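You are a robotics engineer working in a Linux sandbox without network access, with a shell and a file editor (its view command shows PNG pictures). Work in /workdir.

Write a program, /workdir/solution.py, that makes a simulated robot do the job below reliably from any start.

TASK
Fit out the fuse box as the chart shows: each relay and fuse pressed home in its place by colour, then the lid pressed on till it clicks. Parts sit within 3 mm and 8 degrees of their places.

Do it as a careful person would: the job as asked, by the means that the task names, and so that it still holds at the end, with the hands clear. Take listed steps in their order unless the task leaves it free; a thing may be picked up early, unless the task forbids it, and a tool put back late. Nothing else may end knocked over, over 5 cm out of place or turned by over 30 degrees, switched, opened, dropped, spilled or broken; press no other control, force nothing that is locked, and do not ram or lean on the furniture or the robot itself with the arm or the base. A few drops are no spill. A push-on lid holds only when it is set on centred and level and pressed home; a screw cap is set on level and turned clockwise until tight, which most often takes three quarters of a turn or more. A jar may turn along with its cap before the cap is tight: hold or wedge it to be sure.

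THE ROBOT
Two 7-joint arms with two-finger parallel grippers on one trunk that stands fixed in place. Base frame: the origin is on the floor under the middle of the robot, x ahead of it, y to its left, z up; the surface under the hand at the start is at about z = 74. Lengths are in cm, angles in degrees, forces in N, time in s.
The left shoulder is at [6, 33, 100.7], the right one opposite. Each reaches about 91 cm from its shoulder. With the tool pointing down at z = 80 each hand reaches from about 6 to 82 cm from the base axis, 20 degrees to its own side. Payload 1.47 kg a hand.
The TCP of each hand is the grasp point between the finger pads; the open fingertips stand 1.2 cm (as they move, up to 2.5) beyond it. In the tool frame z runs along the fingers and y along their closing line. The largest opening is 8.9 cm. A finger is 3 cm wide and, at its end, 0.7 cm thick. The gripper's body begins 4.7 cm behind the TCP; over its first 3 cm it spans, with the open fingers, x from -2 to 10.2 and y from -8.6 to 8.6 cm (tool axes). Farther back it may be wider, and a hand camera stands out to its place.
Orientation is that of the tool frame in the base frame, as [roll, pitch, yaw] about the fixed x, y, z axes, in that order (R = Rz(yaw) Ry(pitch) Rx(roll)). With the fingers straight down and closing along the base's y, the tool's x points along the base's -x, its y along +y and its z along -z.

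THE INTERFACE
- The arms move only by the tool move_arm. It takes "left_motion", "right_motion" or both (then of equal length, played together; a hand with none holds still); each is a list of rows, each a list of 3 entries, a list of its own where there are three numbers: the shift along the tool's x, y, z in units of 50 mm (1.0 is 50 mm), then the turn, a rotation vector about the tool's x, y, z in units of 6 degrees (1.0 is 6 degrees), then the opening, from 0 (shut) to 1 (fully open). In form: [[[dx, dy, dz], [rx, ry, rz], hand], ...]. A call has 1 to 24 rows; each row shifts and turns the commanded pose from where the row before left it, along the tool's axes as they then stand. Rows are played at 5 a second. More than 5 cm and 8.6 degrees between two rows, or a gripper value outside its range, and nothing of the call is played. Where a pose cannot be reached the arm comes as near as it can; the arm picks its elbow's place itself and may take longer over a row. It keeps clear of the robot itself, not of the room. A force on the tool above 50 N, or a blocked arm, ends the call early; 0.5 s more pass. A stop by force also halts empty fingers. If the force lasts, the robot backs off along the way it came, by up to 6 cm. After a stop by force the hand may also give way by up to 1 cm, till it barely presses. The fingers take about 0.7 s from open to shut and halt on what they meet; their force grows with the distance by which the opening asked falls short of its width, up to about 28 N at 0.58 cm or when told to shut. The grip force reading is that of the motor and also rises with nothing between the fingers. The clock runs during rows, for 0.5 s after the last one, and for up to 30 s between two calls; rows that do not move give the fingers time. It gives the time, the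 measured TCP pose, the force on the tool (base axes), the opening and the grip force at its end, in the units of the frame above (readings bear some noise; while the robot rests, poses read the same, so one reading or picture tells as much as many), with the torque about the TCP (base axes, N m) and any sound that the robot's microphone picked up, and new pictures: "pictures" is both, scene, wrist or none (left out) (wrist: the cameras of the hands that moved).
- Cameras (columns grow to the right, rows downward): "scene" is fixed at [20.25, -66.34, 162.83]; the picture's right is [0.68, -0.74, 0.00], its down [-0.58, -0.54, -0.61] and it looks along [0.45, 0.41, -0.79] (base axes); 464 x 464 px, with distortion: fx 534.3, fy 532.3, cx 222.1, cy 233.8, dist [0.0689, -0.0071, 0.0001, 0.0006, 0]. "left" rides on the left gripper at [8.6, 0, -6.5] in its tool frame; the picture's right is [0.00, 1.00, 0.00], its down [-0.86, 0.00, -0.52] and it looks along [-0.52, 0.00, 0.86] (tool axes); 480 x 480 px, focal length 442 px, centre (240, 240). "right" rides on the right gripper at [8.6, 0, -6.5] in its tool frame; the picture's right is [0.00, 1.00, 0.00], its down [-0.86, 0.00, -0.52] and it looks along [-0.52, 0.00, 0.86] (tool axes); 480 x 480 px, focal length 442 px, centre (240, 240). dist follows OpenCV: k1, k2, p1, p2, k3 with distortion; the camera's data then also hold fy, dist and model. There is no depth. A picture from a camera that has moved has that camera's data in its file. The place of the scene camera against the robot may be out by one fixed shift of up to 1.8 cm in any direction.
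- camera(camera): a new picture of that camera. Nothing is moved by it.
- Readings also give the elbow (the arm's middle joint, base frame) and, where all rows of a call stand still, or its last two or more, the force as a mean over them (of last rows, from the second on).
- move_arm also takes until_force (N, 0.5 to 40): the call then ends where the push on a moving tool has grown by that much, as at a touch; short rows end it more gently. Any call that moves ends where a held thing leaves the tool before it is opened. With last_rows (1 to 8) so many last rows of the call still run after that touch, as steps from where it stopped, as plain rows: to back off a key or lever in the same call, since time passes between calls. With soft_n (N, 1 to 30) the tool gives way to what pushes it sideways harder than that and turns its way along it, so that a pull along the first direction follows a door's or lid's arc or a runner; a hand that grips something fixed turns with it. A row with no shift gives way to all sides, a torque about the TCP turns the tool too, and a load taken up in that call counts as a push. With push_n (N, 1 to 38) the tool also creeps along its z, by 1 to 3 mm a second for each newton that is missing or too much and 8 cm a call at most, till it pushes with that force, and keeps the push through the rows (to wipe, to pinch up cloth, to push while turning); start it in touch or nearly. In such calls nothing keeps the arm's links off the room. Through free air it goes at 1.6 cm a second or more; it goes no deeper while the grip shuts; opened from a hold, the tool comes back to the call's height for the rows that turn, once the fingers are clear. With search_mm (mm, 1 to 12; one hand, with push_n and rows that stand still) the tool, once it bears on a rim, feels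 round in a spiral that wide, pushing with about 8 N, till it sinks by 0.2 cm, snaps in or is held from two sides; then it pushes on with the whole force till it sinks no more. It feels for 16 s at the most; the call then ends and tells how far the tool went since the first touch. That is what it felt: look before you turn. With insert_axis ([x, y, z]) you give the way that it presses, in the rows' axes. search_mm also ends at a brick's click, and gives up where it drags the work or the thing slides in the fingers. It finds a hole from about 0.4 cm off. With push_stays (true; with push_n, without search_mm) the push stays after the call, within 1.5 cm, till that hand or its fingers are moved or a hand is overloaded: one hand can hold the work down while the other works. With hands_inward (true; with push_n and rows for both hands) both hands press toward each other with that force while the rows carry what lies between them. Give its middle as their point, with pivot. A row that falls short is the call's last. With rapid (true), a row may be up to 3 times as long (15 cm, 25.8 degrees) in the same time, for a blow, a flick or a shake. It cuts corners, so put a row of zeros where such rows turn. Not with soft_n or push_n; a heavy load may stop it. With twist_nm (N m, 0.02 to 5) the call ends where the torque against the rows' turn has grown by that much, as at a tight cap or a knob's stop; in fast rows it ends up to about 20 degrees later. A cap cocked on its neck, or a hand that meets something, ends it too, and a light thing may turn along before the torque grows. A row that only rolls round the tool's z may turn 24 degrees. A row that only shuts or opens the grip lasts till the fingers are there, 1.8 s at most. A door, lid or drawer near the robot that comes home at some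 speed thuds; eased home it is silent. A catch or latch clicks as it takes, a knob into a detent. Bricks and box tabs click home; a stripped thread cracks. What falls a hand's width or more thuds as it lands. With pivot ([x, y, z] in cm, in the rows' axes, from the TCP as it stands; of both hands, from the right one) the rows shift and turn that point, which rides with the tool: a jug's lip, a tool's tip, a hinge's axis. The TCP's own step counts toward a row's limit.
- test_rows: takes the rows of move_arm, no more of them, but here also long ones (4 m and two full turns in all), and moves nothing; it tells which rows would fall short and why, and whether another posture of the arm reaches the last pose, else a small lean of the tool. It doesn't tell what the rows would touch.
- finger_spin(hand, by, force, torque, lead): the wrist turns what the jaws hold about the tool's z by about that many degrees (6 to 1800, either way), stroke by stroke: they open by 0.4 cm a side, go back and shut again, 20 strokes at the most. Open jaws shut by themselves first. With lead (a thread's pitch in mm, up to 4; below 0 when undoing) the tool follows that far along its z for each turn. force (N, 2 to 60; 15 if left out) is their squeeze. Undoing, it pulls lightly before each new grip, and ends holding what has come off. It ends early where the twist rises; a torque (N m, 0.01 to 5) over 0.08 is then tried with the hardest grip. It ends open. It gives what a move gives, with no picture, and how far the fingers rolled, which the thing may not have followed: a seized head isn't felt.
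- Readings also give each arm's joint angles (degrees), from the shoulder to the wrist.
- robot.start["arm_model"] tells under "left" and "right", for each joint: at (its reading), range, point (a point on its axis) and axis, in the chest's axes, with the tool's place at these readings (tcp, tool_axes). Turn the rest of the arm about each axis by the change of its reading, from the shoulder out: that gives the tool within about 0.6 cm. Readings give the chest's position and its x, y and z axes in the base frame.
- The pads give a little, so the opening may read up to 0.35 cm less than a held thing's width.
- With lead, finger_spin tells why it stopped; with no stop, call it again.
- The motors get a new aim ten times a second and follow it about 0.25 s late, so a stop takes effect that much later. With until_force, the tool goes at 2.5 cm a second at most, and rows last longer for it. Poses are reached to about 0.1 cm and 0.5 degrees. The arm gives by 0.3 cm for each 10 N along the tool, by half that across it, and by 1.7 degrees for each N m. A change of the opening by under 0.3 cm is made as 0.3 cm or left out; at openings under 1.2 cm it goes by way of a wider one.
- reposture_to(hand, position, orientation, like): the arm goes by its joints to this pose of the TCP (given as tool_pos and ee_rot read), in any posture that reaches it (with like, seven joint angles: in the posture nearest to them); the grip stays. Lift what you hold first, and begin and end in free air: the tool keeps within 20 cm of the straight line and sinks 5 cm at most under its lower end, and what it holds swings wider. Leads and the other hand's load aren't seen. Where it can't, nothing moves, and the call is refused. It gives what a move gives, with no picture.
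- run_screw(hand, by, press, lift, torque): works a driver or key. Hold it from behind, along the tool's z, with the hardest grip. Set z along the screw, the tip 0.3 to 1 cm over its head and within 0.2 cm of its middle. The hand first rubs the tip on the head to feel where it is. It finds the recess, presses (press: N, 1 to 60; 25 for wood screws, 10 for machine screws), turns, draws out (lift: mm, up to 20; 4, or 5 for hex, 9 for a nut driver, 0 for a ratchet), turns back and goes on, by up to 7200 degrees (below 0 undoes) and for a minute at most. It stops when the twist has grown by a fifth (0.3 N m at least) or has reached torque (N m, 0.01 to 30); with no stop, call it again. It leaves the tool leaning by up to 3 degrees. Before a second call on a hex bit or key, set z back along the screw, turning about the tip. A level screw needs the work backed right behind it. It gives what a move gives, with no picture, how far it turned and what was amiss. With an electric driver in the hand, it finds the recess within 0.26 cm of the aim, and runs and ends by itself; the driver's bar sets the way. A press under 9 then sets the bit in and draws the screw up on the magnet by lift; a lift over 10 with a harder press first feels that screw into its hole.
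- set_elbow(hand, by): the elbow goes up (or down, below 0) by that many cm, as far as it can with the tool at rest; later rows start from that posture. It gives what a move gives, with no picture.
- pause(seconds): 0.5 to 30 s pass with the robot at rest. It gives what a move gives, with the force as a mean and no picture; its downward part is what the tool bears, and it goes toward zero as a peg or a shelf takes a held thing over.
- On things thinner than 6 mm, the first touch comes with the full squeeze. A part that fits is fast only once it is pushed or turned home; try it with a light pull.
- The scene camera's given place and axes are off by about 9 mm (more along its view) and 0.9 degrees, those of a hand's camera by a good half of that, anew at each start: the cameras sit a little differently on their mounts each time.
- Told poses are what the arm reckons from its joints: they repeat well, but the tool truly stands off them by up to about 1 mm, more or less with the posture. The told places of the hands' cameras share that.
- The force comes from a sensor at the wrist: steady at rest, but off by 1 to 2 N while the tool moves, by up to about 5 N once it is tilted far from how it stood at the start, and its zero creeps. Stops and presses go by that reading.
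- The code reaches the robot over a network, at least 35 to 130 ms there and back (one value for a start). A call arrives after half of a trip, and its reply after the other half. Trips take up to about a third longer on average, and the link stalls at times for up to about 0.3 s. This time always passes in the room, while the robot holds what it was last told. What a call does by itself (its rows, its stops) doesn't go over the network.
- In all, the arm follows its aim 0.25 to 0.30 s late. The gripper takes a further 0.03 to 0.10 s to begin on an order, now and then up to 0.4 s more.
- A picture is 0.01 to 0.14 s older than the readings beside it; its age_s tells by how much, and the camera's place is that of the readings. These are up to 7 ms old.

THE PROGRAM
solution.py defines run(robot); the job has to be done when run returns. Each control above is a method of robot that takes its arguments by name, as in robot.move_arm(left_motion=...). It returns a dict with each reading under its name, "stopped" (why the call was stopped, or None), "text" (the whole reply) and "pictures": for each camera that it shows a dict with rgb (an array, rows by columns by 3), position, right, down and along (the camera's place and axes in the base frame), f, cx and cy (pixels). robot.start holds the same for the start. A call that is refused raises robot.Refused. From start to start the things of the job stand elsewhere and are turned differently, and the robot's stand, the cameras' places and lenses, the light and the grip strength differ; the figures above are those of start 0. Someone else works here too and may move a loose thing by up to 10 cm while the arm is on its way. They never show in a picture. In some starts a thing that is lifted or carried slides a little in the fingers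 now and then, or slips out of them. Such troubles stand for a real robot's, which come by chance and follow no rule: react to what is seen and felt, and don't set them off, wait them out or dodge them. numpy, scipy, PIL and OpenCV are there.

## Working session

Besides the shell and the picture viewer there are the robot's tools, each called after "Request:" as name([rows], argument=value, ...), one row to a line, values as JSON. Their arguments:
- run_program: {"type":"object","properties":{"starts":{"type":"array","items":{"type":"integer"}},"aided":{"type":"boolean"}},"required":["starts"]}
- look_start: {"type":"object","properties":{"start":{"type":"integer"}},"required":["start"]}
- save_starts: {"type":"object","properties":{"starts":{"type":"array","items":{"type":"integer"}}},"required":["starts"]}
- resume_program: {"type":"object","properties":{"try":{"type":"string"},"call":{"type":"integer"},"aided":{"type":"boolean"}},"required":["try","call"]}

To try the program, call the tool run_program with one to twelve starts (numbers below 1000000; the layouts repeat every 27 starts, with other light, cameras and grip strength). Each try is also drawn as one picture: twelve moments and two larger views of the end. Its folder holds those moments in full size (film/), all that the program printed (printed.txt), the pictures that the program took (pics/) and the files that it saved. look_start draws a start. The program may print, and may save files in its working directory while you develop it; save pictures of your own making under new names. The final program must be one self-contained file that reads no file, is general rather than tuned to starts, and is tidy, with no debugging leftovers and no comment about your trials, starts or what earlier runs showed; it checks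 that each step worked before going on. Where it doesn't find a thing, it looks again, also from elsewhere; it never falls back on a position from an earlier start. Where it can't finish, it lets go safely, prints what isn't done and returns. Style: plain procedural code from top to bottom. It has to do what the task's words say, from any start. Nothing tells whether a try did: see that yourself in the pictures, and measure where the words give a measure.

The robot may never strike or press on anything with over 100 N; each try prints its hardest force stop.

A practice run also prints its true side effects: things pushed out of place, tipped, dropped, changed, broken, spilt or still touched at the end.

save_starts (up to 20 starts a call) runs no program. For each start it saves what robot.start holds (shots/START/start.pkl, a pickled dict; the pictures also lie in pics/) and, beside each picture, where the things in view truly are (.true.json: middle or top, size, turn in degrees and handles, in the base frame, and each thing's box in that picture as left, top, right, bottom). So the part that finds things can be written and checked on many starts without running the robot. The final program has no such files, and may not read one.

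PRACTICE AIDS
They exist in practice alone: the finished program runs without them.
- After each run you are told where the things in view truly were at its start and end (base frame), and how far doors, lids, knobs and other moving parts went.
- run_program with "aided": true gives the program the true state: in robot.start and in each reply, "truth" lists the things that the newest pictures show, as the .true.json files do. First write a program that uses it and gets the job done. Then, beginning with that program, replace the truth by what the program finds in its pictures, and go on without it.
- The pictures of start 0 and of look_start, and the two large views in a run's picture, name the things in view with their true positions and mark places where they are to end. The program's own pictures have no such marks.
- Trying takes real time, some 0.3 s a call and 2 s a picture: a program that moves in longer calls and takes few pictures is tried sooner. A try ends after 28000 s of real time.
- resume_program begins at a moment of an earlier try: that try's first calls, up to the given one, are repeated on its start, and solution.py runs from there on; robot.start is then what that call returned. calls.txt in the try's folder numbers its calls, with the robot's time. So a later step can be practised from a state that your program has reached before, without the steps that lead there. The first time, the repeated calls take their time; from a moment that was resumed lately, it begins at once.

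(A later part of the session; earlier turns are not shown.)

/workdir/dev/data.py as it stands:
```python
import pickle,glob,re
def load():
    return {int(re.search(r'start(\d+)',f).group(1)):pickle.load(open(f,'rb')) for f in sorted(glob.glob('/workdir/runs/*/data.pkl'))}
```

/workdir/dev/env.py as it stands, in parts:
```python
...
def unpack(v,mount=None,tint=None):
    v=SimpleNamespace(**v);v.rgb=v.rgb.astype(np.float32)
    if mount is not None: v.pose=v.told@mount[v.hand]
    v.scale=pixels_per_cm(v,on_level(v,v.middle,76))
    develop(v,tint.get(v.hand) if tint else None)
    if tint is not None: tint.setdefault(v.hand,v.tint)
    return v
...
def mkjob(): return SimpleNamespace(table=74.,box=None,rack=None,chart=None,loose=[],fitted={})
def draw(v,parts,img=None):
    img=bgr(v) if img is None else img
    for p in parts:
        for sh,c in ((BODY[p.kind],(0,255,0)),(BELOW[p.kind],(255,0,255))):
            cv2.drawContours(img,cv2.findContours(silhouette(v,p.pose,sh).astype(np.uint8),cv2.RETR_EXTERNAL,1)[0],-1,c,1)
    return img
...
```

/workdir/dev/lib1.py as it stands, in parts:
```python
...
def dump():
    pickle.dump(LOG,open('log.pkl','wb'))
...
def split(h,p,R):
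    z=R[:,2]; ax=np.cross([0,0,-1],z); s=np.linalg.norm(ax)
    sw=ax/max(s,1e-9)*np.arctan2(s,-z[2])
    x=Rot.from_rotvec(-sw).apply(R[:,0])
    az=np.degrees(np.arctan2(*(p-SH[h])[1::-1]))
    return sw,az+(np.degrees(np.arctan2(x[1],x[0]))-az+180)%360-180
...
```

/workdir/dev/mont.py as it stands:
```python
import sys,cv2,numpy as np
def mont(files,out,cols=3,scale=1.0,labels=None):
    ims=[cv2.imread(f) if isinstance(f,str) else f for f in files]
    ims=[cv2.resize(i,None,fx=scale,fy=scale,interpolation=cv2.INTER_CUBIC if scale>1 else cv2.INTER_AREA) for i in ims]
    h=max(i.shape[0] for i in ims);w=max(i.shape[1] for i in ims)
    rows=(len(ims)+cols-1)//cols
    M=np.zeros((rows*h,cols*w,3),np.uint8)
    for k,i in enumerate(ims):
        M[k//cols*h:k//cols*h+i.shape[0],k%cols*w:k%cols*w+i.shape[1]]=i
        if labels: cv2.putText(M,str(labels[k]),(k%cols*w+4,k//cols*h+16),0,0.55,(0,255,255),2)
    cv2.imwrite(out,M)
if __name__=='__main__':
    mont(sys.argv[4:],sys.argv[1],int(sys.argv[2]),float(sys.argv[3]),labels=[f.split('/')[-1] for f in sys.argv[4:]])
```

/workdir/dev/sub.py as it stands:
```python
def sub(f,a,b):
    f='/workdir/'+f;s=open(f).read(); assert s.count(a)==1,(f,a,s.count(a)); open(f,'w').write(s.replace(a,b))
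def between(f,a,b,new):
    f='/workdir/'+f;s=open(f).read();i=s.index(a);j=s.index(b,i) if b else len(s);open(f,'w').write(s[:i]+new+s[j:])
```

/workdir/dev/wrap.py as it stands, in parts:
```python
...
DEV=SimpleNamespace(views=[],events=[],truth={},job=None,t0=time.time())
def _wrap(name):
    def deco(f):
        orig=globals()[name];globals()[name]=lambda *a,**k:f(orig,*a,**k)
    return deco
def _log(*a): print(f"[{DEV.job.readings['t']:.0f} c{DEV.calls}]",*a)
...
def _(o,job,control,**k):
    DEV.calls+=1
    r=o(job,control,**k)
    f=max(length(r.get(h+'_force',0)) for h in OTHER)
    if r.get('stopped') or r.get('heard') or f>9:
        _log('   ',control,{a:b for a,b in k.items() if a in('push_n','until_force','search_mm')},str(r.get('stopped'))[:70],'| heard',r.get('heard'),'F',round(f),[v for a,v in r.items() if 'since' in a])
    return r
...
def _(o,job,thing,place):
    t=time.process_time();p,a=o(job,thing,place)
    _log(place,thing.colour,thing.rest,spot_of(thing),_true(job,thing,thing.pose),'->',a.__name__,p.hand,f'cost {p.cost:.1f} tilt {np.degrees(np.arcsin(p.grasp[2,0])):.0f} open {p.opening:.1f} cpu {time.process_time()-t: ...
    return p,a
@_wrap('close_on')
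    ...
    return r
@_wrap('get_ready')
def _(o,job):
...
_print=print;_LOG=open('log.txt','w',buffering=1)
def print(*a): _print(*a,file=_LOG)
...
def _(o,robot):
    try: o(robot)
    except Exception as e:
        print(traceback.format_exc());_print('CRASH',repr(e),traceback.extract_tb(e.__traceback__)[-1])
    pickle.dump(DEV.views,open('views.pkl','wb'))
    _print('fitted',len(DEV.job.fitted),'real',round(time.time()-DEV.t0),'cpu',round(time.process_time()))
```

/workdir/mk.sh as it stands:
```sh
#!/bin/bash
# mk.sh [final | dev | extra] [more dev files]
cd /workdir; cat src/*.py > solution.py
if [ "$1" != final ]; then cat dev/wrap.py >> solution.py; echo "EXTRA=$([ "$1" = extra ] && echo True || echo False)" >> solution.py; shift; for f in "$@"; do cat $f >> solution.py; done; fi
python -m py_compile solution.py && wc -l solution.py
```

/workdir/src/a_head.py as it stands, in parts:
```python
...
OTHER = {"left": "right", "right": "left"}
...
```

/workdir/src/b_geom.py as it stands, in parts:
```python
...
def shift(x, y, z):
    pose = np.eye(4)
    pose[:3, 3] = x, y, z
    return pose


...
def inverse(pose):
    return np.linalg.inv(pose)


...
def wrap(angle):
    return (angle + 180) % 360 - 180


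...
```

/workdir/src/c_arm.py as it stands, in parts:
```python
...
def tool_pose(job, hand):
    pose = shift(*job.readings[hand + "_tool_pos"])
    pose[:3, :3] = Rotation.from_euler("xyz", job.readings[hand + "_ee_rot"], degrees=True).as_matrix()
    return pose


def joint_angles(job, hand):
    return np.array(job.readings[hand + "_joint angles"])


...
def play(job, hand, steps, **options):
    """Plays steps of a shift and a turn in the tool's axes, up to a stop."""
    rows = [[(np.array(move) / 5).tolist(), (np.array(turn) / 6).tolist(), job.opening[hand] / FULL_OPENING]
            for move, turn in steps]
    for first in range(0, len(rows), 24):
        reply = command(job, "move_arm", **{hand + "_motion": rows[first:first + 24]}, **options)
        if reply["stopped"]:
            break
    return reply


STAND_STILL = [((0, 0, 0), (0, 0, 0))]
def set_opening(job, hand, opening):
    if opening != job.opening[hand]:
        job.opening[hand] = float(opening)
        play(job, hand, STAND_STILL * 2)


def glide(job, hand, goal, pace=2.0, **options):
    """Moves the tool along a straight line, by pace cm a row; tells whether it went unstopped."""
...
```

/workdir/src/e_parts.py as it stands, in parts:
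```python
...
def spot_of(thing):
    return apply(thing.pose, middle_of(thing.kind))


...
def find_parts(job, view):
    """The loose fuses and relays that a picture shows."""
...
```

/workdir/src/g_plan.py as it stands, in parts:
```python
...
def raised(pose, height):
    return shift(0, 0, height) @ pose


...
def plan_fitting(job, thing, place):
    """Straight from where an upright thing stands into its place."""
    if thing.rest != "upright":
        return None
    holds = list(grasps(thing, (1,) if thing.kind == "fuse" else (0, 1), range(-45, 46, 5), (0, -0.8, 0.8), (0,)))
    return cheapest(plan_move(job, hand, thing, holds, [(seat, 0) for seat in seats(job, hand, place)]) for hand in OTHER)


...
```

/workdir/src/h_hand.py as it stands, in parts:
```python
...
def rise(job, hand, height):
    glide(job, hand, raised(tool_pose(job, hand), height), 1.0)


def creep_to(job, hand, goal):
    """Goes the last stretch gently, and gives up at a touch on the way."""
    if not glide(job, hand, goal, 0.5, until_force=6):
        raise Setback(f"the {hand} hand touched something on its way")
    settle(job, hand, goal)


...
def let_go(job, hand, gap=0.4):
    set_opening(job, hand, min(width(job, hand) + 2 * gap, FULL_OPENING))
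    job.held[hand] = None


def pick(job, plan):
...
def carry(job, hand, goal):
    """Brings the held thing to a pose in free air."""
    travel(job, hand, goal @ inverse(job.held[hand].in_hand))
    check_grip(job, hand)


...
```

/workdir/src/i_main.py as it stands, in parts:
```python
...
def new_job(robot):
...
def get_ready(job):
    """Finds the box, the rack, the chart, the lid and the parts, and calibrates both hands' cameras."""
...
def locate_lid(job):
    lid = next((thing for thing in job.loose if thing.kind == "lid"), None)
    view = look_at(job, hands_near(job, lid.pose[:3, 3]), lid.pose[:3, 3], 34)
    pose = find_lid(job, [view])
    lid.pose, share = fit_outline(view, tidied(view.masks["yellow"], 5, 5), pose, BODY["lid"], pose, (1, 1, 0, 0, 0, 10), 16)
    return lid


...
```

```bash
cd /workdir && cut -c1-190 runs/011_start0/log.txt | sed 's/move_arm //; s/| heard None//' | head -90
```

```text
[106 c74] box [ 62.98 -20.    78.44] [ 62.99 -19.98  78.44] rack [-6.51 28.48 -2.74] True 15 ['blac', 'blac', 'blue', 'blue', 'brow', 'gree', 'gree', 'grey', 'oran', 'oran', 'purp', 'red', '
[122 c78] R1 black flat [68.18 -1.85 75.4 ] true-est [0.02 0.01 0.  ] tilt 90 yaw 0 -> set_down left cost 4.5 tilt 50 open 4.0 cpu 1 v23
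[135 c84]     closed left 2.8 27.6 [0.0, 0.0, 0.0]
[143 c90]     carried 2.8 true-est [ 0.03 -0.   -0.06] tilt 1 yaw 0 v25
[154 c97] R1 black upright [42.07  4.01 76.43] true-est [ 0.03 -0.01  0.05] tilt 0 yaw -0 -> fit_in right cost 1.1 tilt -0 open 4.0 cpu 0 v26
[169 c103]     closed right 2.8 28.0 [-0.2, 0.2, 0.2]
[174 c107]     carried 2.8 true-est [ 0.01 -0.03 -0.03] tilt 0 yaw -0 v28
[184 c111]     {'push_n': 34, 'search_mm': 4} stopped in row 10 (right hand): it sank and bears again, or is held fr | heard snap F 1 [[0.04, 0.01, -0.88]]
[184 c111]     pushed [ 4.21  7.51 -0.05] 2.8 [0.5, 0.2, -0.1]
[192 c117] R2 grey flat [80.26 17.88 75.4 ] true-est [-0.02  0.06  0.  ] tilt 90 yaw -1 -> set_down left cost 4.2 tilt 50 open 4.0 cpu 1 v29
[202 c124]     closed left 2.8 28.2 [0.3, -0.3, -0.1]
[211 c130]     carried 2.8 true-est [-0.    0.07  0.02] tilt 0 yaw 0 v31
[216 c132]     {'until_force': 3} stopped in row 8 (left hand): the force on the tool changed by as much  F 1 []
[222 c137] R2 grey upright [42.01  3.96 76.43] true-est [0.09 0.04 0.05] tilt 0 yaw -2 -> fit_in right cost 1.0 tilt -0 open 4.0 cpu 0 v32
[236 c144]     closed right 2.8 28.2 [-0.2, 0.0, 0.6]
[243 c149]     carried 2.8 true-est [-0.04  0.06 -0.11] tilt 0 yaw 0 v34
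[265 c152]     {'push_n': 34, 'search_mm': 4} stopped in row 10 (right hand): it sank and bears again, or is held fr  F 0 [[0.16, 0.16, -0.45]]
[265 c152]     pushed [4.22 2.5  0.42] 2.8 [0.2, -0.2, 0.3]
[273 c153]     {'push_n': 38, 'search_mm': 6} stopped in row 10 (right hand): it sank and bears again, or is held fr  F 2 [[-0.07, -0.11, 0.01]]
[273 c153]     pushed [4.23 2.46 0.41] 2.8 [-0.8, 0.0, 1.6]
[279 c159] R3 white flat [75.8  -7.09 75.4 ] true-est [0.07 0.06 0.  ] tilt 90 yaw -1 -> set_down right cost 1.6 tilt 15 open 4.0 cpu 3 v35
[289 c163]     closed right 2.8 27.7 [-0.6, -0.1, 0.6]
[295 c168]     carried 2.8 true-est [ 0.01  0.06 -0.11] tilt 90 yaw -14 v37
[310 c176] R3 white flat [42.    4.04 75.4 ] true-est [0.06 0.02 0.  ] tilt 90 yaw -0 -> set_down right cost 4.6 tilt -35 open 4.0 cpu 2 v38
[322 c181]     closed right 2.8 28.0 [-0.7, 0.0, 0.8]
R3: reposture_to was refused: it found no way there; nothing moved
[327 c187]     carried 2.8 true-est [-0.   -0.07 -0.12] tilt 90 yaw 65 v40
[332 c189]     {'until_force': 3} stopped in row 7 (right hand): the force on the tool changed by as muc  F 1 []
[341 c195] R3 white flat [42.05  4.05 75.4 ] true-est [0.01 0.02 0.  ] tilt 90 yaw -1 -> set_down right cost 4.6 tilt -35 open 4.0 cpu 2 v41
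[356 c201]     closed right 2.8 27.7 [-1.0, -0.5, 0.8]
R3: reposture_to was refused: it found no way there; nothing moved
[361 c207]     carried 2.8 true-est [0.01 0.05 0.01] tilt 90 yaw 85 v43
[375 c215] R3 white flat [41.95  4.05 75.4 ] true-est [0.   0.01 0.  ] tilt 90 yaw -0 -> set_down right cost 4.6 tilt -35 open 4.0 cpu 2 v44
[389 c221]     closed right 2.8 27.4 [-1.0, -0.1, 0.7]
R3: reposture_to was refused: it found no way there; nothing moved
[394 c227]     carried 2.8 true-est [ 0.04  0.01 -0.09] tilt 90 yaw 109 v46
[408 c235] R3 white flat [41.99  4.   75.4 ] true-est [ 0.06 -0.05  0.  ] tilt 90 yaw -0 -> set_down right cost 4.6 tilt -35 open 4.0 cpu 2 v47
[422 c240]     closed right 2.8 28.1 [-0.8, -0.2, 0.5]
R3: reposture_to was refused: it found no way there; nothing moved
[427 c246]     carried 2.8 true-est [ 0.05 -0.05 -0.11] tilt 90 yaw 148 v49
[441 c254] R3 white flat [42.05  3.99 75.4 ] true-est [0.   0.07 0.  ] tilt 90 yaw -0 -> set_down right cost 4.6 tilt -35 open 4.0 cpu 2 v50
[454 c259]     closed right 2.8 27.6 [-1.1, -0.5, 0.7]
R3: reposture_to was refused: it found no way there; nothing moved
[459 c265]     carried 2.8 true-est [-0.05  0.04 -0.07] tilt 90 yaw -67 v52
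[473 c273] R3 white flat [42.03  4.08 75.4 ] true-est [ 0.03 -0.02  0.  ] tilt 90 yaw -0 -> set_down right cost 4.6 tilt -35 open 4.0 cpu 2 v53
[487 c279]     closed right 2.8 27.9 [-0.8, 0.0, 0.5]
R3: reposture_to was refused: it found no way there; nothing moved
[492 c285]     carried 2.8 true-est [ 0.07  0.04 -0.01] tilt 90 yaw -13 v55
[497 c287]     {'until_force': 3} stopped in row 7 (right hand): the force on the tool changed by as muc  F 1 []
[506 c293] R3 white flat [42.06  3.99 75.4 ] true-est [-0.    0.07  0.  ] tilt 90 yaw -0 -> set_down right cost 4.6 tilt -35 open 4.0 cpu 2 v56
[522 c300]     closed right 2.8 27.7 [-1.1, -0.1, 0.6]
R3: reposture_to was refused: it found no way there; nothing moved
[527 c306]     carried 2.8 true-est [-0.02 -0.06 -0.01] tilt 90 yaw 41 v58
[540 c314] R4 brown flat [75.32  4.63 75.4 ] true-est [0.04 0.05 0.  ] tilt 90 yaw -0 -> set_down right cost 6.3 tilt -30 open 4.0 cpu 3 v59
[553 c319]     closed right 2.8 27.9 [-1.2, -0.2, 0.5]
[560 c325]     carried 2.8 true-est [ 0.09 -0.01 -0.03] tilt 0 yaw -0 v61
[565 c327]     {'until_force': 3} stopped in row 7 (right hand): the force on the tool changed by as muc  F 2 []
[570 c332] R4 brown upright [38.05 -6.07 76.43] true-est [0.05 0.07 0.05] tilt 0 yaw -0 -> fit_in right cost 0.6 tilt -0 open 4.0 cpu 0 v62
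[583 c339]     closed right 2.8 27.9 [-0.6, -0.4, 0.1]
[588 c344]     carried 2.8 true-est [ 0.1  -0.09  0.02] tilt 1 yaw 0 v64
[595 c347]     {'push_n': 34, 'search_mm': 4} stopped in row 10 (right hand): it sank and bears again, or is held fr | heard snap F 6 [[-0.04, 0.05, -0.99]]
[595 c347]     pushed [ 4.16 -7.49  0.1 ] 2.8 [2.1, -0.2, -5.5]
[601 c352] F6 orange flat [48.81 -4.14 74.41] true-est [0.07 0.05 0.03] tilt 87 yaw 1 -> hand_over left cost 3.3 tilt 0 open 4.1 cpu 0 v65
[614 c359]     closed left 2.92 28.0 [0.8, 0.1, 0.0]
[618 c363]     carried 2.92 true-est [ 0.03  0.07 -0.11] tilt 45 yaw -0 v67
[626 c367]     closed right 0.88 28.2 [-1.1, -1.1, 0.3]
[635 c373]     carried 0.88 true-est [ 0.06  0.03 -0.06] tilt 1 yaw 0 v69
[645 c378]     {'push_n': 34, 'search_mm': 4} stopped in row 10 (right hand): it sank and bears again, or is held fr | heard snap F 1 [[0.0, 0.03, -1.09]]
[645 c378]     pushed [-0.45  5.39 -0.03] 0.88 [-0.8, -0.7, 0.6]
[653 c384] F7 green upright [54.18  8.48 76.78] true-est [ 0.02  0.02 -0.05] tilt 0 yaw -0 -> fit_in right cost 0.7 tilt 0 open 2.1 cpu 0 v70
[670 c392]     closed right 0.88 28.2 [-0.7, -0.4, 0.8]
[675 c398]     carried 0.88 true-est [-0.08  0.   -0.04] tilt 1 yaw -0 v72
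[681 c400]     {'push_n': 34, 'search_mm': 4} stopped in row 10 (right hand): it sank and bears again, or is held fr | heard snap F 1 [[0.03, -0.04, -0.83]]
[681 c400]     pushed [-0.29  1.81 -0.01] 0.88 [0.6, -0.2, 0.1]
[690 c406] F8 blue upright [58.75  4.88 76.78] true-est [ 0.05  0.02 -0.05] tilt 0 yaw 179 -> fit_in right cost 0.6 tilt 0 open 2.1 cpu 0 v73
[705 c412]     closed right 0.88 28.1 [-0.8, -0.6, 0.7]
[710 c418]     carried 0.88 true-est [ 0.12 -0.01  0.04] tilt 0 yaw 180 v75
[717 c420]     {'push_n': 34, 'search_mm': 4} stopped in row 10 (right hand): it sank and bears again, or is held fr | heard snap F 7 [[-0.04, -0.01, -1.08]]
[717 c420]     pushed [-0.43 -1.8  -0.09] 0.88 [-4.2, -0.1, 5.0]
[726 c426] F9 yellow upright [54.17 12.07 76.78] true-est [ 0.03  0.03 -0.05] tilt 0 yaw -0 -> fit_in right cost 0.7 tilt 0 open 2.1 cpu 0 v76
[741 c433]     closed right 0.88 27.3 [-0.8, -0.9, 0.9]
[746 c439]     carried 0.88 true-est [0.11 0.06 0.01] tilt 2 yaw -0 v78
[753 c441]     {'push_n': 34, 'search_mm': 4} stopped in row 10 (right hand): it sank and bears again, or is held fr | heard snap F 1 [[-0.03, 0.03, -1.05]]
[753 c441]     pushed [-0.4  -5.43 -0.08] 0.88 [0.1, -0.5, 0.3]
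[762 c447] F1 green upright [54.17  4.88 76.78] true-est [ 0.03  0.02 -0.05] tilt 0 yaw 0 -> fit_in right cost 0.7 tilt 0 open 2.1 cpu 0 v79
[777 c454]     closed right 0.88 27.6 [-0.7, -0.5, 0.8]
[781 c459]     carried 0.88 true-est [ 0.04 -0.07 -0.01] tilt 1 yaw -0 v81
[789 c462]     {'push_n': 34, 'search_mm': 4} stopped in row 10 (right hand): it sank and bears again, or is held fr | heard snap F 2 [[-0.09, -0.02, -1.22]]
[789 c462]     pushed [-4.38  7.21 -0.06] 0.88 [-1.0, -0.6, 1.7]
[797 c468] F2 blue upright [58.78  1.29 76.78] true-est [ 0.02  0.01 -0.05] tilt 0 yaw -0 -> fit_in right cost 0.6 tilt 0 open 2.1 cpu 0 v82
```

View /workdir/runs/011_start0/film.png

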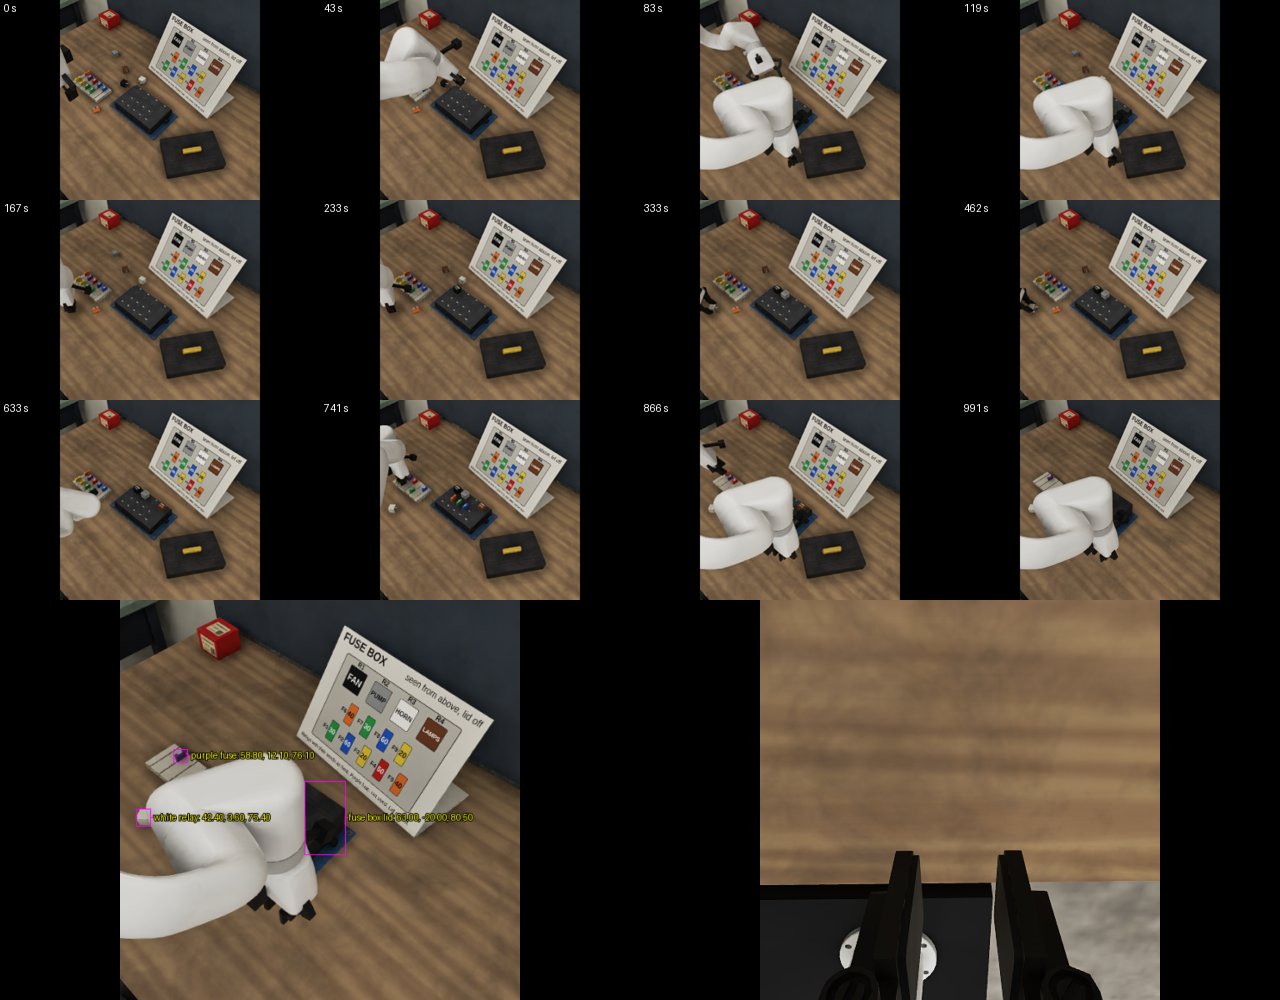

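```bash
cd /workdir && cat > dev/lg.py <<'E'
import sys,re,glob
import numpy as np
def odd(l):
    if 'closed' in l or 'until_force\': 3' in l: return False
    if 'pushed' in l: return float(re.search(r'pushed \[(.*?)\]',l).group(1).split()[2])>.2
    if 'push_n' in l: return 'heard None' in l
    m=re.search(r'true-est \[(.*?)\]',l)
    if m: return np.abs(np.array(m.group(1).split(),float)).max()>.22
    return '->' not in l and 'carried' not in l
for d in sys.argv[1:]:
  for f in sorted(glob.glob(f'/workdir/runs/{d}/log.txt')):
    print('==',f.split('/')[-2]);last=None;seen={}
    for l in open(f):
        l=l.rstrip()
        if '->' in l: last=l
        if odd(l):
            seen[l]=seen.get(l,0)+1
            if seen[l]>2: continue
            for x in ([last] if last and last!=l else [])+[l]:
                print(re.sub(r' +',' ',re.sub(r'stopped in row \d+ \(\w+ hand\): (.{0,22}).*?\|',r'\1|',x.replace('move_arm ','').replace("'",'')))[:170])
            last=None
E
tail -8 runs/011_start0/log.txt | cut -c1-200; python dev/lg.py 011_start16; grep -n -E "^ *18[3-6]" runs/011_start0/calls.txt | cut -c1-420
```

```text
[928 c545]     move_arm {'push_n': 34, 'search_mm': 4} stopped in row 10 (right hand): it sank and bears again, or is held fr | heard snap F 1 [[-0.02, 0.02, -1.0]]
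[928 c545]     pushed [-4.38 -7.2  -0.15] 0.88 [-0.4, -0.7, 0.5]
[934 c550] lid black upright [ 59.73 -49.21  79.3 ] true-est [-0.03  0.01 -0.  ] tilt 0 yaw -0 -> fit_in right cost 1.1 tilt 0 open 2.8 cpu 0 v94
[942 c554]     closed right 1.6 28.2 [-0.9, -0.9, 0.4]
[948 c559]     carried 1.6 true-est [ 0.03 -0.04 -0.  ] tilt 1 yaw 0 v96
[968 c561]     move_arm {'push_n': 34, 'search_mm': 4} None | heard None F 17 [[-0.01, -0.1, -0.15]]
[968 c561]     pushed [ 0.03 -0.01  3.21] 1.6 [-0.2, -0.7, 17.2]
[985 c562]     pushed [-0.03 -0.01  3.17] 1.64 [2.0, 0.1, 4.0]
== 011_start16
[106 c82] box [ 62.97 -24.93 78.49] [ 62.97 -24.97 78.45] rack [-6.56 28.49 -2.79] True 15 [blac, blac, blue, blue, brow, gree, gree, grey, oran, oran, purp, red, whit, y
[122 c86] R1 black upright [76.2 -3.63 76.43] true-est [-0. -0.07 0.05] tilt 0 yaw 0 -> fit_in right cost 0.9 tilt 15 open 4.0 cpu 0 v24
[148 c99] {push_n: 34, search_mm: 4} it sank and bears agai| heard None F 1 [[-0.2, -0.06, -0.49]]
[148 c99] pushed [4.17 7.5 0.37] 2.79 [-1.1, 0.4, 0.7]
[155 c100] {push_n: 38, search_mm: 6} it sank and bears agai| heard None F 0 [[-0.14, -0.03, -0.05]]
[155 c100] pushed [4.19 7.51 0.38] 2.79 [0.2, 0.3, 0.0]
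[190 c122] R2 grey flat [39.92 10.05 75.4 ] -> set_down right cost 4.4 tilt -30 open 4.0 cpu 1 v30
R2: the right hand has no clear way
[209 c133] carried 2.79 true-est [0.54 0.26 0.5 ] tilt 180 yaw 0 v32
[222 c141] R2 grey flat [40.02 10.07 75.4 ] -> set_down right cost 4.4 tilt -30 open 4.0 cpu 1 v33
R2: the right hand has no clear way
[243 c152] carried 2.79 true-est [0.53 0.23 0.53] tilt 180 yaw 0 v35
[258 c160] R2 grey flat [40.05 10.05 75.4 ] -> set_down right cost 4.4 tilt -30 open 4.0 cpu 1 v36
[278 c171] carried 2.79 true-est [0.47 0.22 0.43] tilt 180 yaw 0 v38
[292 c179] R2 grey flat [39.95 10.05 75.4 ] true-est [0.47 0.2 0.4 ] tilt 180 yaw 0 -> set_down right cost 4.4 tilt -30 open 4.0 cpu 1 v39
[311 c190] carried 2.79 true-est [0.47 0.24 0.44] tilt 180 yaw -0 v41
[324 c198] R2 grey flat [40.01 10.12 75.4 ] true-est [0.51 0.13 0.4 ] tilt 180 yaw -1 -> set_down right cost 4.4 tilt -30 open 4.0 cpu 1 v42
[344 c211] carried 2.79 true-est [0.53 0.24 0.47] tilt 180 yaw -1 v44
[358 c219] R2 grey flat [40.14 10.04 75.4 ] true-est [0.58 0.2 0.4 ] tilt 180 yaw 1 -> set_down right cost 4.4 tilt -30 open 4.0 cpu 1 v45
[375 c229] carried 2.79 true-est [0.46 0.17 0.33] tilt 180 yaw 0 v47
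[389 c237] R2 grey flat [39.98 10.01 75.4 ] true-est [0.53 0.14 0.4 ] tilt 180 yaw -1 -> set_down right cost 4.4 tilt -30 open 4.0 cpu 1 v48
[408 c248] carried 2.79 true-est [0.46 0.15 0.46] tilt 180 yaw 0 v50
[447 c275] R4 brown upright [65.12 1. 76.43] true-est [ 0.08 -0.1 0.05] tilt 0 yaw 0 -> fit_in right cost 0.5 tilt -0 open 4.0 cpu 0 v54
[477 c291] {push_n: 34, search_mm: 4} it sank and bears agai| heard None F 1 [[-0.19, 0.01, -0.36]]
[477 c291] pushed [ 4.21 -7.49 0.45] 2.79 [0.3, 0.2, 0.6]
[485 c292] {push_n: 38, search_mm: 6} it sank and bears agai| heard None F 1 [[-0.04, 0.03, -0.08]]
[485 c292] pushed [ 4.18 -7.47 0.38] 2.79 [1.1, -0.1, -0.5]
[691 c420] F2 blue flat [60.53 -9.95 74.41] true-est [ 0.11 -0.08 0.53] tilt 98 yaw -137 -> set_down left cost 2.8 tilt -0 open 4.1 cpu 2 v76
[710 c431] carried 2.96 true-est [-0.01 -0.07 0.38] tilt 98 yaw -139 v78
[914 c549] lid black upright [ 60.17 -63.44 79.3 ] true-est [ 0.03 0.04 -0. ] tilt 0 yaw 180 -> fit_in right cost 1.3 tilt -0 open 2.8 cpu 0 v97
[951 c562] pushed [-0.01 0.05 3.24] 1.63 [1.7, -2.8, 4.6]
[958 c563] {push_n: 38, search_mm: 6} it sank and bears agai| heard None F 1 [[-0.02, 0.01, -0.01]]
[958 c563] pushed [0. 0.05 3.23] 1.63 [1.0, -0.8, -0.1]
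183:183 324.4 s move_arm
184:184 326.4 s move_arm
185:185 327.4 s reposture_to
186:186 327.4 s camera
```

```bash
cd /workdir/dev && cat >> env.py <<'E'
_VC={}
def runviews(d):
    if d not in _VC: _VC[d]=pickle.load(open(f'/workdir/runs/{d}/views.pkl','rb'))
    return _VC[d]
def getview(d,i):
    r=runviews(d)[i];v=dict(r['v']);v['rgb']=cv2.imdecode(v['rgb'],1);v=unpack(v,None,{v['hand']:v['tint']})
    job=mkjob();N=lambda t:t and SimpleNamespace(**t)
    job.box,job.rack,job.chart,job.box_for=r['box'],r['rack'],r['chart'],r['box_for']
    job.loose=[N(t) for t in r['loose']];job.fitted={p:N(t) for p,t in r['fitted'].items()};job.held={h:N(t) for h,t in r['held'].items()}
    return job,v,r
E
cat > sv.py <<'E'
# sv.py scale cols run:idx,idx ...   (parts drawn where the picture was a look)
from env import *
I=[];L=[]
for a in sys.argv[3:]:
    d,ix=a.split(':')
    for i in map(int,ix.split(',')):
        job,v,r=getview(d,i);h=job.held[v.hand]
        if h: h.pose=v.tool@h.in_hand;P=[h]
        else: P=find_parts(job,v);print(d,i,r['where'][-4:-2],[(p.colour,p.kind[0],p.rest,round(float(p.share),2),spot_of(p)) for p in P])
        I.append(draw(v,P));L.append(f'{d[-7:]}:{i}')
mont(I,'/workdir/v/a.png',int(sys.argv[2]),float(sys.argv[1]),L)
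E
grep -A6 "c105\|R2 grey" ../runs/011_start16/log.txt | head -8 | cut -c1-150; python sv.py 0.66 4 011_start16:27,30,33,26 011_start0:28,67,69,96
```

```text
[164 c106] R2 grey flat [61.86 17.99 75.4 ] true-est [ 0.22 -0.03  0.  ] tilt 90 yaw -180 -> set_down left cost 4.9 tilt -25 open 4.0 cpu 1 v27
[174 c110]     closed left 2.79 27.5 [-0.7, 0.5, 0.7]
[180 c115]     carried 2.79 true-est [-0.06 -0.07  0.12] tilt 180 yaw -0 v29
[190 c122] R2 grey flat [39.92 10.05 75.4 ]  -> set_down right cost 4.4 tilt -30 open 4.0 cpu 1 v30
[204 c128]     closed right 2.79 28.2 [0.1, 0.0, 0.3]
R2: the right hand has no clear way
[209 c133]     carried 2.79 true-est [0.54 0.26 0.5 ] tilt 180 yaw 0 v32
[222 c141] R2 grey flat [40.02 10.07 75.4 ]  -> set_down right cost 4.4 tilt -30 open 4.0 cpu 1 v33
011_start16 27 ['locate_part', 'look_closely'] [('yellow', 'f', 'flat', 0.59, array([49.74, 16.23, 74.41])), ('orange', 'f', 'upright', 0.89, array([58.75, 10.74, 76.78])), ('grey', 'r', 'flat', 0.45, array([61.86, 17.99, 75.4 ]))]
011_start16 30 ['locate_part', 'look_closely'] [('green', 'f', 'flat', 0.88, array([43.98,  1.1 , 74.41])), ('grey', 'r', 'flat', 0.88, array([39.92, 10.05, 75.4 ]))]
011_start16 33 ['locate_part', 'look_closely'] [('grey', 'r', 'flat', 0.77, array([40.02, 10.07, 75.4 ]))]
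```

View /workdir/v/a.png

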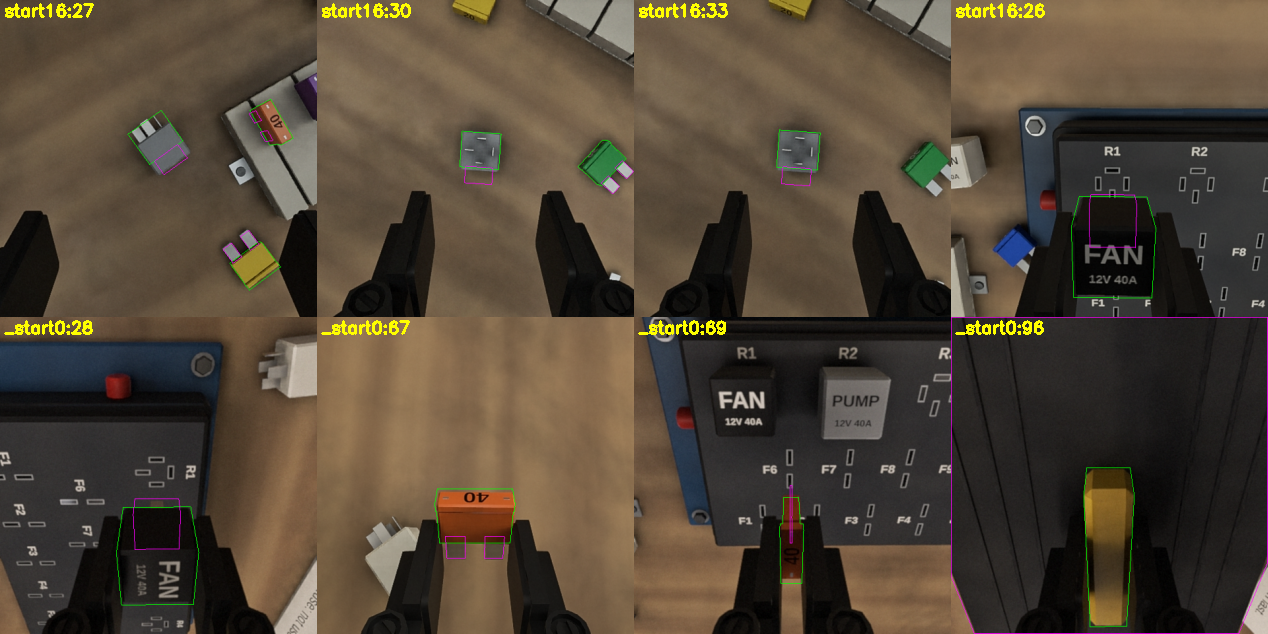

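```bash
cd /workdir && cat > dev/x0.py <<'E'
def xjob(robot,start):
    s=pickle.load(open(f'/workdir/shots/{start}/start.pkl','rb')) if os.path.exists(f'/workdir/shots/{start}') else None
    job=SimpleNamespace(robot=robot,readings=dict(robot.start),opening={h:0. for h in OTHER},held=dict.fromkeys(OTHER),fitted={},box_for={})
    DEV.job=job;return job
def show(job,h,name,tag):
    r=job.robot.camera(camera=h)
    _print(tag,tool_pose(job,h)[:3,3],job.readings[h+'_ee_rot'],job.readings[h+'_force'],job.readings[h+'_ft_torque'],[(t['centre'],t['yaw'],t['tilt']) for t in r['truth'] if name in t['name']])
import os
E
cat > dev/x1.py <<'E'
def run(robot):
    job=xjob(robot,0);h='right';S=lambda t:show(job,h,'grey',t)
    S('jam')
    r=play(job,h,STAND_STILL*10,push_n=38);S(('push38',r.get('heard')))
    r=play(job,h,[((0,0,0),(0,0,a)) for a in (1,1,-1,-1,-1,-1,1,1)]+[((0,0,0),(0,a,0)) for a in (1,1,-1,-1,-1,-1,1,1)]+[((0,0,0),(a,0,0)) for a in (1,1,-1,-1,-1,-1,1,1)],push_n=38,pivot=[0,0,3.5]);S(('wiggle',r.get('heard'),r['stopped']))
    r=play(job,h,STAND_STILL*10,push_n=2);S('eased')
    set_opening(job,h,3.6);S('open')
    rise(job,h,2.5);set_opening(job,h,0);S('shut')
    r=play(job,h,STAND_STILL*15,push_n=38);S(('tip38',r.get('heard')))
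    for i in range(3):
        r=play(job,h,[((0,0,.1),(0,0,0))]+STAND_STILL*2);S(('more',r.get('heard'),r['stopped']))
E
./mk.sh dev dev/x0.py dev/x1.py
```

```text
1455 solution.py
```

Request:
resume_program(try="011_start0", call=153, aided=true)

```text
start 0: the program ran to its end; ended at 294 s after 20 calls; force stops 1, the hardest at 52 N; side effects: fb relay2 is still touched; picture: runs/012_start0/film.png
truly, at the start (base frame, cm): green fuse middle [54.2, 8.5, 76.1], turned 90.0 degrees; blue fuse middle [58.8, 4.9, 76.1], turned 90.0 degrees; yellow fuse middle [54.2, 15.7, 76.1], turned 90.0 degrees; red fuse middle [58.8, 8.5, 76.1], turned 90.0 degrees; orange fuse middle [49.1, -3.5, 74.4], turned 70.0 degrees; orange fuse middle [59.7, 15.7, 76.1], turned 90.0 degrees; green fuse middle [54.2, 4.9, 76.1], turned 90.0 degrees; blue fuse middle [58.8, 1.3, 76.1], turned 90.0 degrees; yellow fuse middle [54.2, 12.1, 76.1], turned 90.0 degrees; black relay middle [68.3, -2.4, 75.4], turned -80.0 degrees; grey relay middle [80.8, 17.8, 75.4], turned -15.0 degrees; white relay middle [75.3, -7.1, 75.4], turned -174.0 degrees; brown relay middle [75.6, 5.2, 75.4], turned 64.0 degrees; fuse box lid middle [59.7, -49.2, 77.1], turned 142.0 degrees; purple fuse middle [58.8, 12.1, 76.1], turned 90.0 degrees
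truly, at the end (base frame, cm): green fuse middle [54.2, 8.5, 76.1], turned 90.0 degrees; blue fuse middle [58.8, 4.9, 76.1], turned 90.0 degrees; yellow fuse middle [54.2, 15.7, 76.1], turned 90.0 degrees; red fuse middle [58.8, 8.5, 76.1], turned 90.0 degrees; orange fuse middle [49.1, -3.5, 74.4], turned 70.0 degrees; orange fuse middle [59.7, 15.7, 76.1], turned 90.0 degrees; green fuse middle [54.2, 4.9, 76.1], turned 90.0 degrees; blue fuse middle [58.8, 1.3, 76.1], turned 90.0 degrees; yellow fuse middle [54.2, 12.1, 76.1], turned 90.0 degrees; black relay middle [67.2, -12.5, 79.2], turned 90.0 degrees; grey relay middle [67.2, -17.5, 79.2], turned 90.0 degrees; brown relay middle [75.6, 5.2, 75.4], turned 64.0 degrees; fuse box lid middle [59.7, -49.2, 77.1], turned 142.0 degrees; fuse chart middle [91.4, -24.8, 87.3], turned -99.0 degrees; purple fuse middle [58.8, 12.1, 76.1], turned 90.0 degrees
jam [ 67.3  -17.53  81.9 ] [-178.4, 0.6, 90.0] [-0.8, 0.0, 1.6] [0.01, -0.02, -0.01] [([67.3, -17.5, 79.6], 90.0, 2)]
('push38', 'snap') [ 67.28 -17.52  81.26] [-178.5, 0.5, 90.0] [-22.4, -6.3, 37.1] [-0.06, 0.53, 0.05] [([67.2, -17.5, 79.2], 90.0, 1)]
('wiggle', None, 'stopped in row 15 (right hand): the force on the tool passed its limit at 52 N (the readings are from after the stop); the commanded pose is now the measured one') [ 67.22 -17.45  80.89] [-179.3, 0.5, 90.1] [-5.9, -1.6, 4.9] [0.13, 0.09, -0.01] [([67.2, -17.5, 79.2], 90.0, 0)]
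eased [ 67.22 -17.45  80.89] [-179.3, 0.5, 90.1] [-3.9, -1.0, 2.2] [0.11, 0.04, -0.01] [([67.2, -17.5, 79.2], 90.0, 0)]
open [ 67.22 -17.46  80.89] [-179.3, 0.5, 90.1] [0.1, -0.3, 0.4] [0.04, 0.0, 0.01] [([67.2, -17.5, 79.2], 90.0, 0)]
shut [ 67.36 -17.45  83.41] [-179.4, 0.5, 90.1] [-0.1, -0.1, 0.5] [0.04, -0.03, 0.01] [([67.2, -17.5, 79.2], 90.0, 1)]
('tip38', None) [ 67.44 -17.47  83.4 ] [-179.8, 0.2, 90.1] [-20.5, -6.3, 39.5] [0.04, 0.51, 0.04] [([67.2, -17.5, 79.2], 90.0, 1)]
('more', None, None) [ 67.45 -17.47  83.4 ] [-179.8, 0.2, 90.1] [-20.4, -6.2, 39.5] [0.01, 0.51, 0.03] [([67.2, -17.5, 79.2], 90.0, 1)]
('more', None, None) [ 67.45 -17.47  83.4 ] [-179.8, 0.2, 90.1] [-21.5, -6.5, 40.9] [0.02, 0.54, 0.03] [([67.2, -17.5, 79.2], 90.0, 1)]
('more', None, None) [ 67.45 -17.47  83.4 ] [-179.8, 0.2, 90.1] [-22.2, -6.7, 42.5] [0.0, 0.57, 0.05] [([67.2, -17.5, 79.2], 90.0, 1)]
```

```bash
cd /workdir/dev && python - <<'E'
from sub import *
sub('dev/wrap.py',"@_wrap('get_ready')",'''def _check(o,job,*a):
    DEV.events.append((DEV.calls,pickle.dumps({k:v for k,v in vars(job).items() if k not in('robot','readings')})));return o(job,*a)
_wrap('locate_part')(_check);_wrap('locate_lid')(_check)
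def _resume(robot,d,call):
    job=SimpleNamespace(**pickle.loads(dict(pickle.load(open(f'/workdir/runs/{d}/jobs.pkl','rb')))[call]),robot=robot,readings=dict(robot.start))
    DEV.job=job;DEV.calls=call;return job
@_wrap('get_ready')''')
sub('dev/wrap.py',"    pickle.dump(DEV.views,","    pickle.dump(DEV.events,open('jobs.pkl','wb'));pickle.dump(DEV.views,")
sub('dev/wrap.py',"    r=o(job,control,**k)\n","""    try: r=o(job,control,**k)
    except Setback:
        _log('refused',control,*([k['hand'],joint_angles(job,k['hand']).round(),np.round(k['like']),tool_pose(job,k['hand'])[:3,3].round(),np.round(k['position'])] if 'like' in k else []));raise
""")
sub('dev/wrap.py',"v{len(DEV.views)-1}')\n    return p,a","v{len(DEV.views)-1} k{DEV.events[-1][0]}')\n    return p,a")
E
cat > x1.py <<'E'
def run(robot):
    job=new_job(robot);get_ready(job);h='right';S=lambda t:show(job,h,'lid',t)
    lid=locate_lid(job);plan=plan_fitting(job,lid,'lid');pick(job,plan)
    end=plan.goal@inverse(lid.in_hand);_print('end',end[:3,3])
    carry(job,h,raised(plan.goal,5))
    for off in ((.6,0),(.35,0),(0,.25),(0,0)):
        creep_to(job,h,shift(*off,1.8)@end)
        glide(job,h,shift(*off,-.5)@end,.15,until_force=4);S(off)
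        if any(off): rise(job,h,1.5)
    for f in (10,20,30,38):
        r=play(job,h,STAND_STILL*10,push_n=f,soft_n=4);S((f,r.get('heard'),r['stopped']))
    r=play(job,h,STAND_STILL*6,push_n=1,soft_n=2);S('eased')
    let_go(job,h);S('open');set_opening(job,h,0)
    glide(job,h,raised(tool_pose(job,h),.6),.08,until_force=6);S('pull')
    let_go(job,h);rise(job,h,4);S('done')
E
cd ..; ./mk.sh dev dev/x0.py dev/x1.py
```

```text
1467 solution.py
```

Request:
run_program(starts=[0], aided=true)

```text
start 0: the program ran to its end; ended at 177 s after 121 calls; force stops 0; side effects: none; picture: runs/013_start0/film.png
truly, at the start (base frame, cm): green fuse middle [54.2, 8.5, 76.1], turned 90.0 degrees; blue fuse middle [58.8, 4.9, 76.1], turned 90.0 degrees; yellow fuse middle [54.2, 15.7, 76.1], turned 90.0 degrees; red fuse middle [58.8, 8.5, 76.1], turned 90.0 degrees; orange fuse middle [49.1, -3.5, 74.4], turned 70.0 degrees; orange fuse middle [59.7, 15.7, 76.1], turned 90.0 degrees; green fuse middle [54.2, 4.9, 76.1], turned 90.0 degrees; blue fuse middle [58.8, 1.3, 76.1], turned 90.0 degrees; yellow fuse middle [54.2, 12.1, 76.1], turned 90.0 degrees; black relay middle [68.3, -2.4, 75.4], turned -80.0 degrees; grey relay middle [80.8, 17.8, 75.4], turned -15.0 degrees; white relay middle [75.3, -7.1, 75.4], turned -174.0 degrees; brown relay middle [75.6, 5.2, 75.4], turned 64.0 degrees; fuse box lid middle [59.7, -49.2, 77.1], turned 142.0 degrees; purple fuse middle [58.8, 12.1, 76.1], turned 90.0 degrees
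truly, at the end (base frame, cm): green fuse middle [54.2, 8.5, 76.1], turned 90.0 degrees; blue fuse middle [58.8, 4.9, 76.1], turned 90.0 degrees; yellow fuse middle [54.2, 15.7, 76.1], turned 90.0 degrees; red fuse middle [58.8, 8.5, 76.1], turned 90.0 degrees; orange fuse middle [49.1, -3.5, 74.4], turned 70.0 degrees; orange fuse middle [59.7, 15.7, 76.1], turned 90.0 degrees; green fuse middle [54.2, 4.9, 76.1], turned 90.0 degrees; blue fuse middle [58.8, 1.3, 76.1], turned 90.0 degrees; yellow fuse middle [54.2, 12.1, 76.1], turned 90.0 degrees; black relay middle [68.3, -2.4, 75.4], turned -80.0 degrees; fuse box lid middle [63.0, -20.0, 80.3], turned -90.0 degrees; fuse chart middle [91.4, -24.8, 87.3], turned -99.0 degrees; purple fuse middle [58.8, 12.1, 76.1], turned 90.0 degrees
end [ 62.98 -19.99  84.31]
(0.6, 0) [ 63.58 -20.02  85.4 ] [-179.7, 0.1, 90.2] [-0.1, 0.1, -1.1] [0.0, 0.02, 0.01] [([63.6, -19.9, 81.5], -90.0, 0)]
(0.35, 0) [ 63.29 -19.99  85.4 ] [-179.7, 0.0, 90.2] [-0.1, 0.1, -1.6] [-0.02, -0.01, 0.0] [([63.3, -19.9, 81.5], -90.0, 1)]
(0, 0.25) [ 63.06 -19.78  85.38] [179.7, 0.2, 90.0] [-0.1, 0.0, -1.3] [-0.05, -0.01, -0.02] [([63.1, -19.6, 81.4], -90.0, 0)]
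(0, 0) [ 62.98 -20.05  84.38] [179.8, -0.2, 90.1] [-0.2, -0.8, 0.4] [-0.05, -0.11, -0.01] [([63.0, -19.9, 80.4], -90.0, 0)]
(10, None, None) [ 63.02 -20.05  84.37] [179.8, -0.1, 90.1] [-3.2, -2.3, 8.0] [-0.06, 0.08, 0.01] [([63.1, -19.9, 80.4], -90.0, 0)]
(20, None, None) [ 63.02 -20.07  84.36] [179.7, -0.2, 90.1] [-3.1, -1.6, 17.9] [-0.13, 0.18, 0.01] [([63.1, -19.9, 80.4], -90.0, 0)]
(30, 'snap', None) [ 62.94 -20.12  84.25] [179.3, -0.2, 90.1] [-4.4, -1.1, 29.4] [-0.2, 0.3, -0.1] [([63.0, -20.0, 80.3], -90.0, 0)]
(38, None, None) [ 62.92 -20.12  84.24] [178.7, -0.4, 90.1] [-1.8, -0.8, 35.8] [-0.18, 0.28, 0.0] [([63.0, -20.0, 80.3], -90.0, 0)]
eased [ 62.92 -20.12  84.24] [178.9, -0.4, 90.0] [1.6, 1.2, 3.8] [0.07, 0.16, 0.07] [([63.0, -20.0, 80.3], -90.0, 0)]
open [ 62.93 -20.13  84.23] [179.1, -0.4, 90.0] [0.1, 0.2, 0.1] [-0.02, 0.01, 0.01] [([63.0, -20.0, 80.3], -90.0, 0)]
pull [ 62.93 -20.13  84.24] [179.2, -0.5, 90.1] [3.1, 2.0, 0.2] [-0.45, 0.11, -0.2] [([63.0, -20.0, 80.3], -90.0, 0)]
done [ 62.82 -20.19  88.26] [178.7, -0.5, 89.6] [0.0, 0.1, 0.2] [-0.01, 0.0, 0.01] [([63.0, -20.0, 80.3], -90.0, 0)]
```

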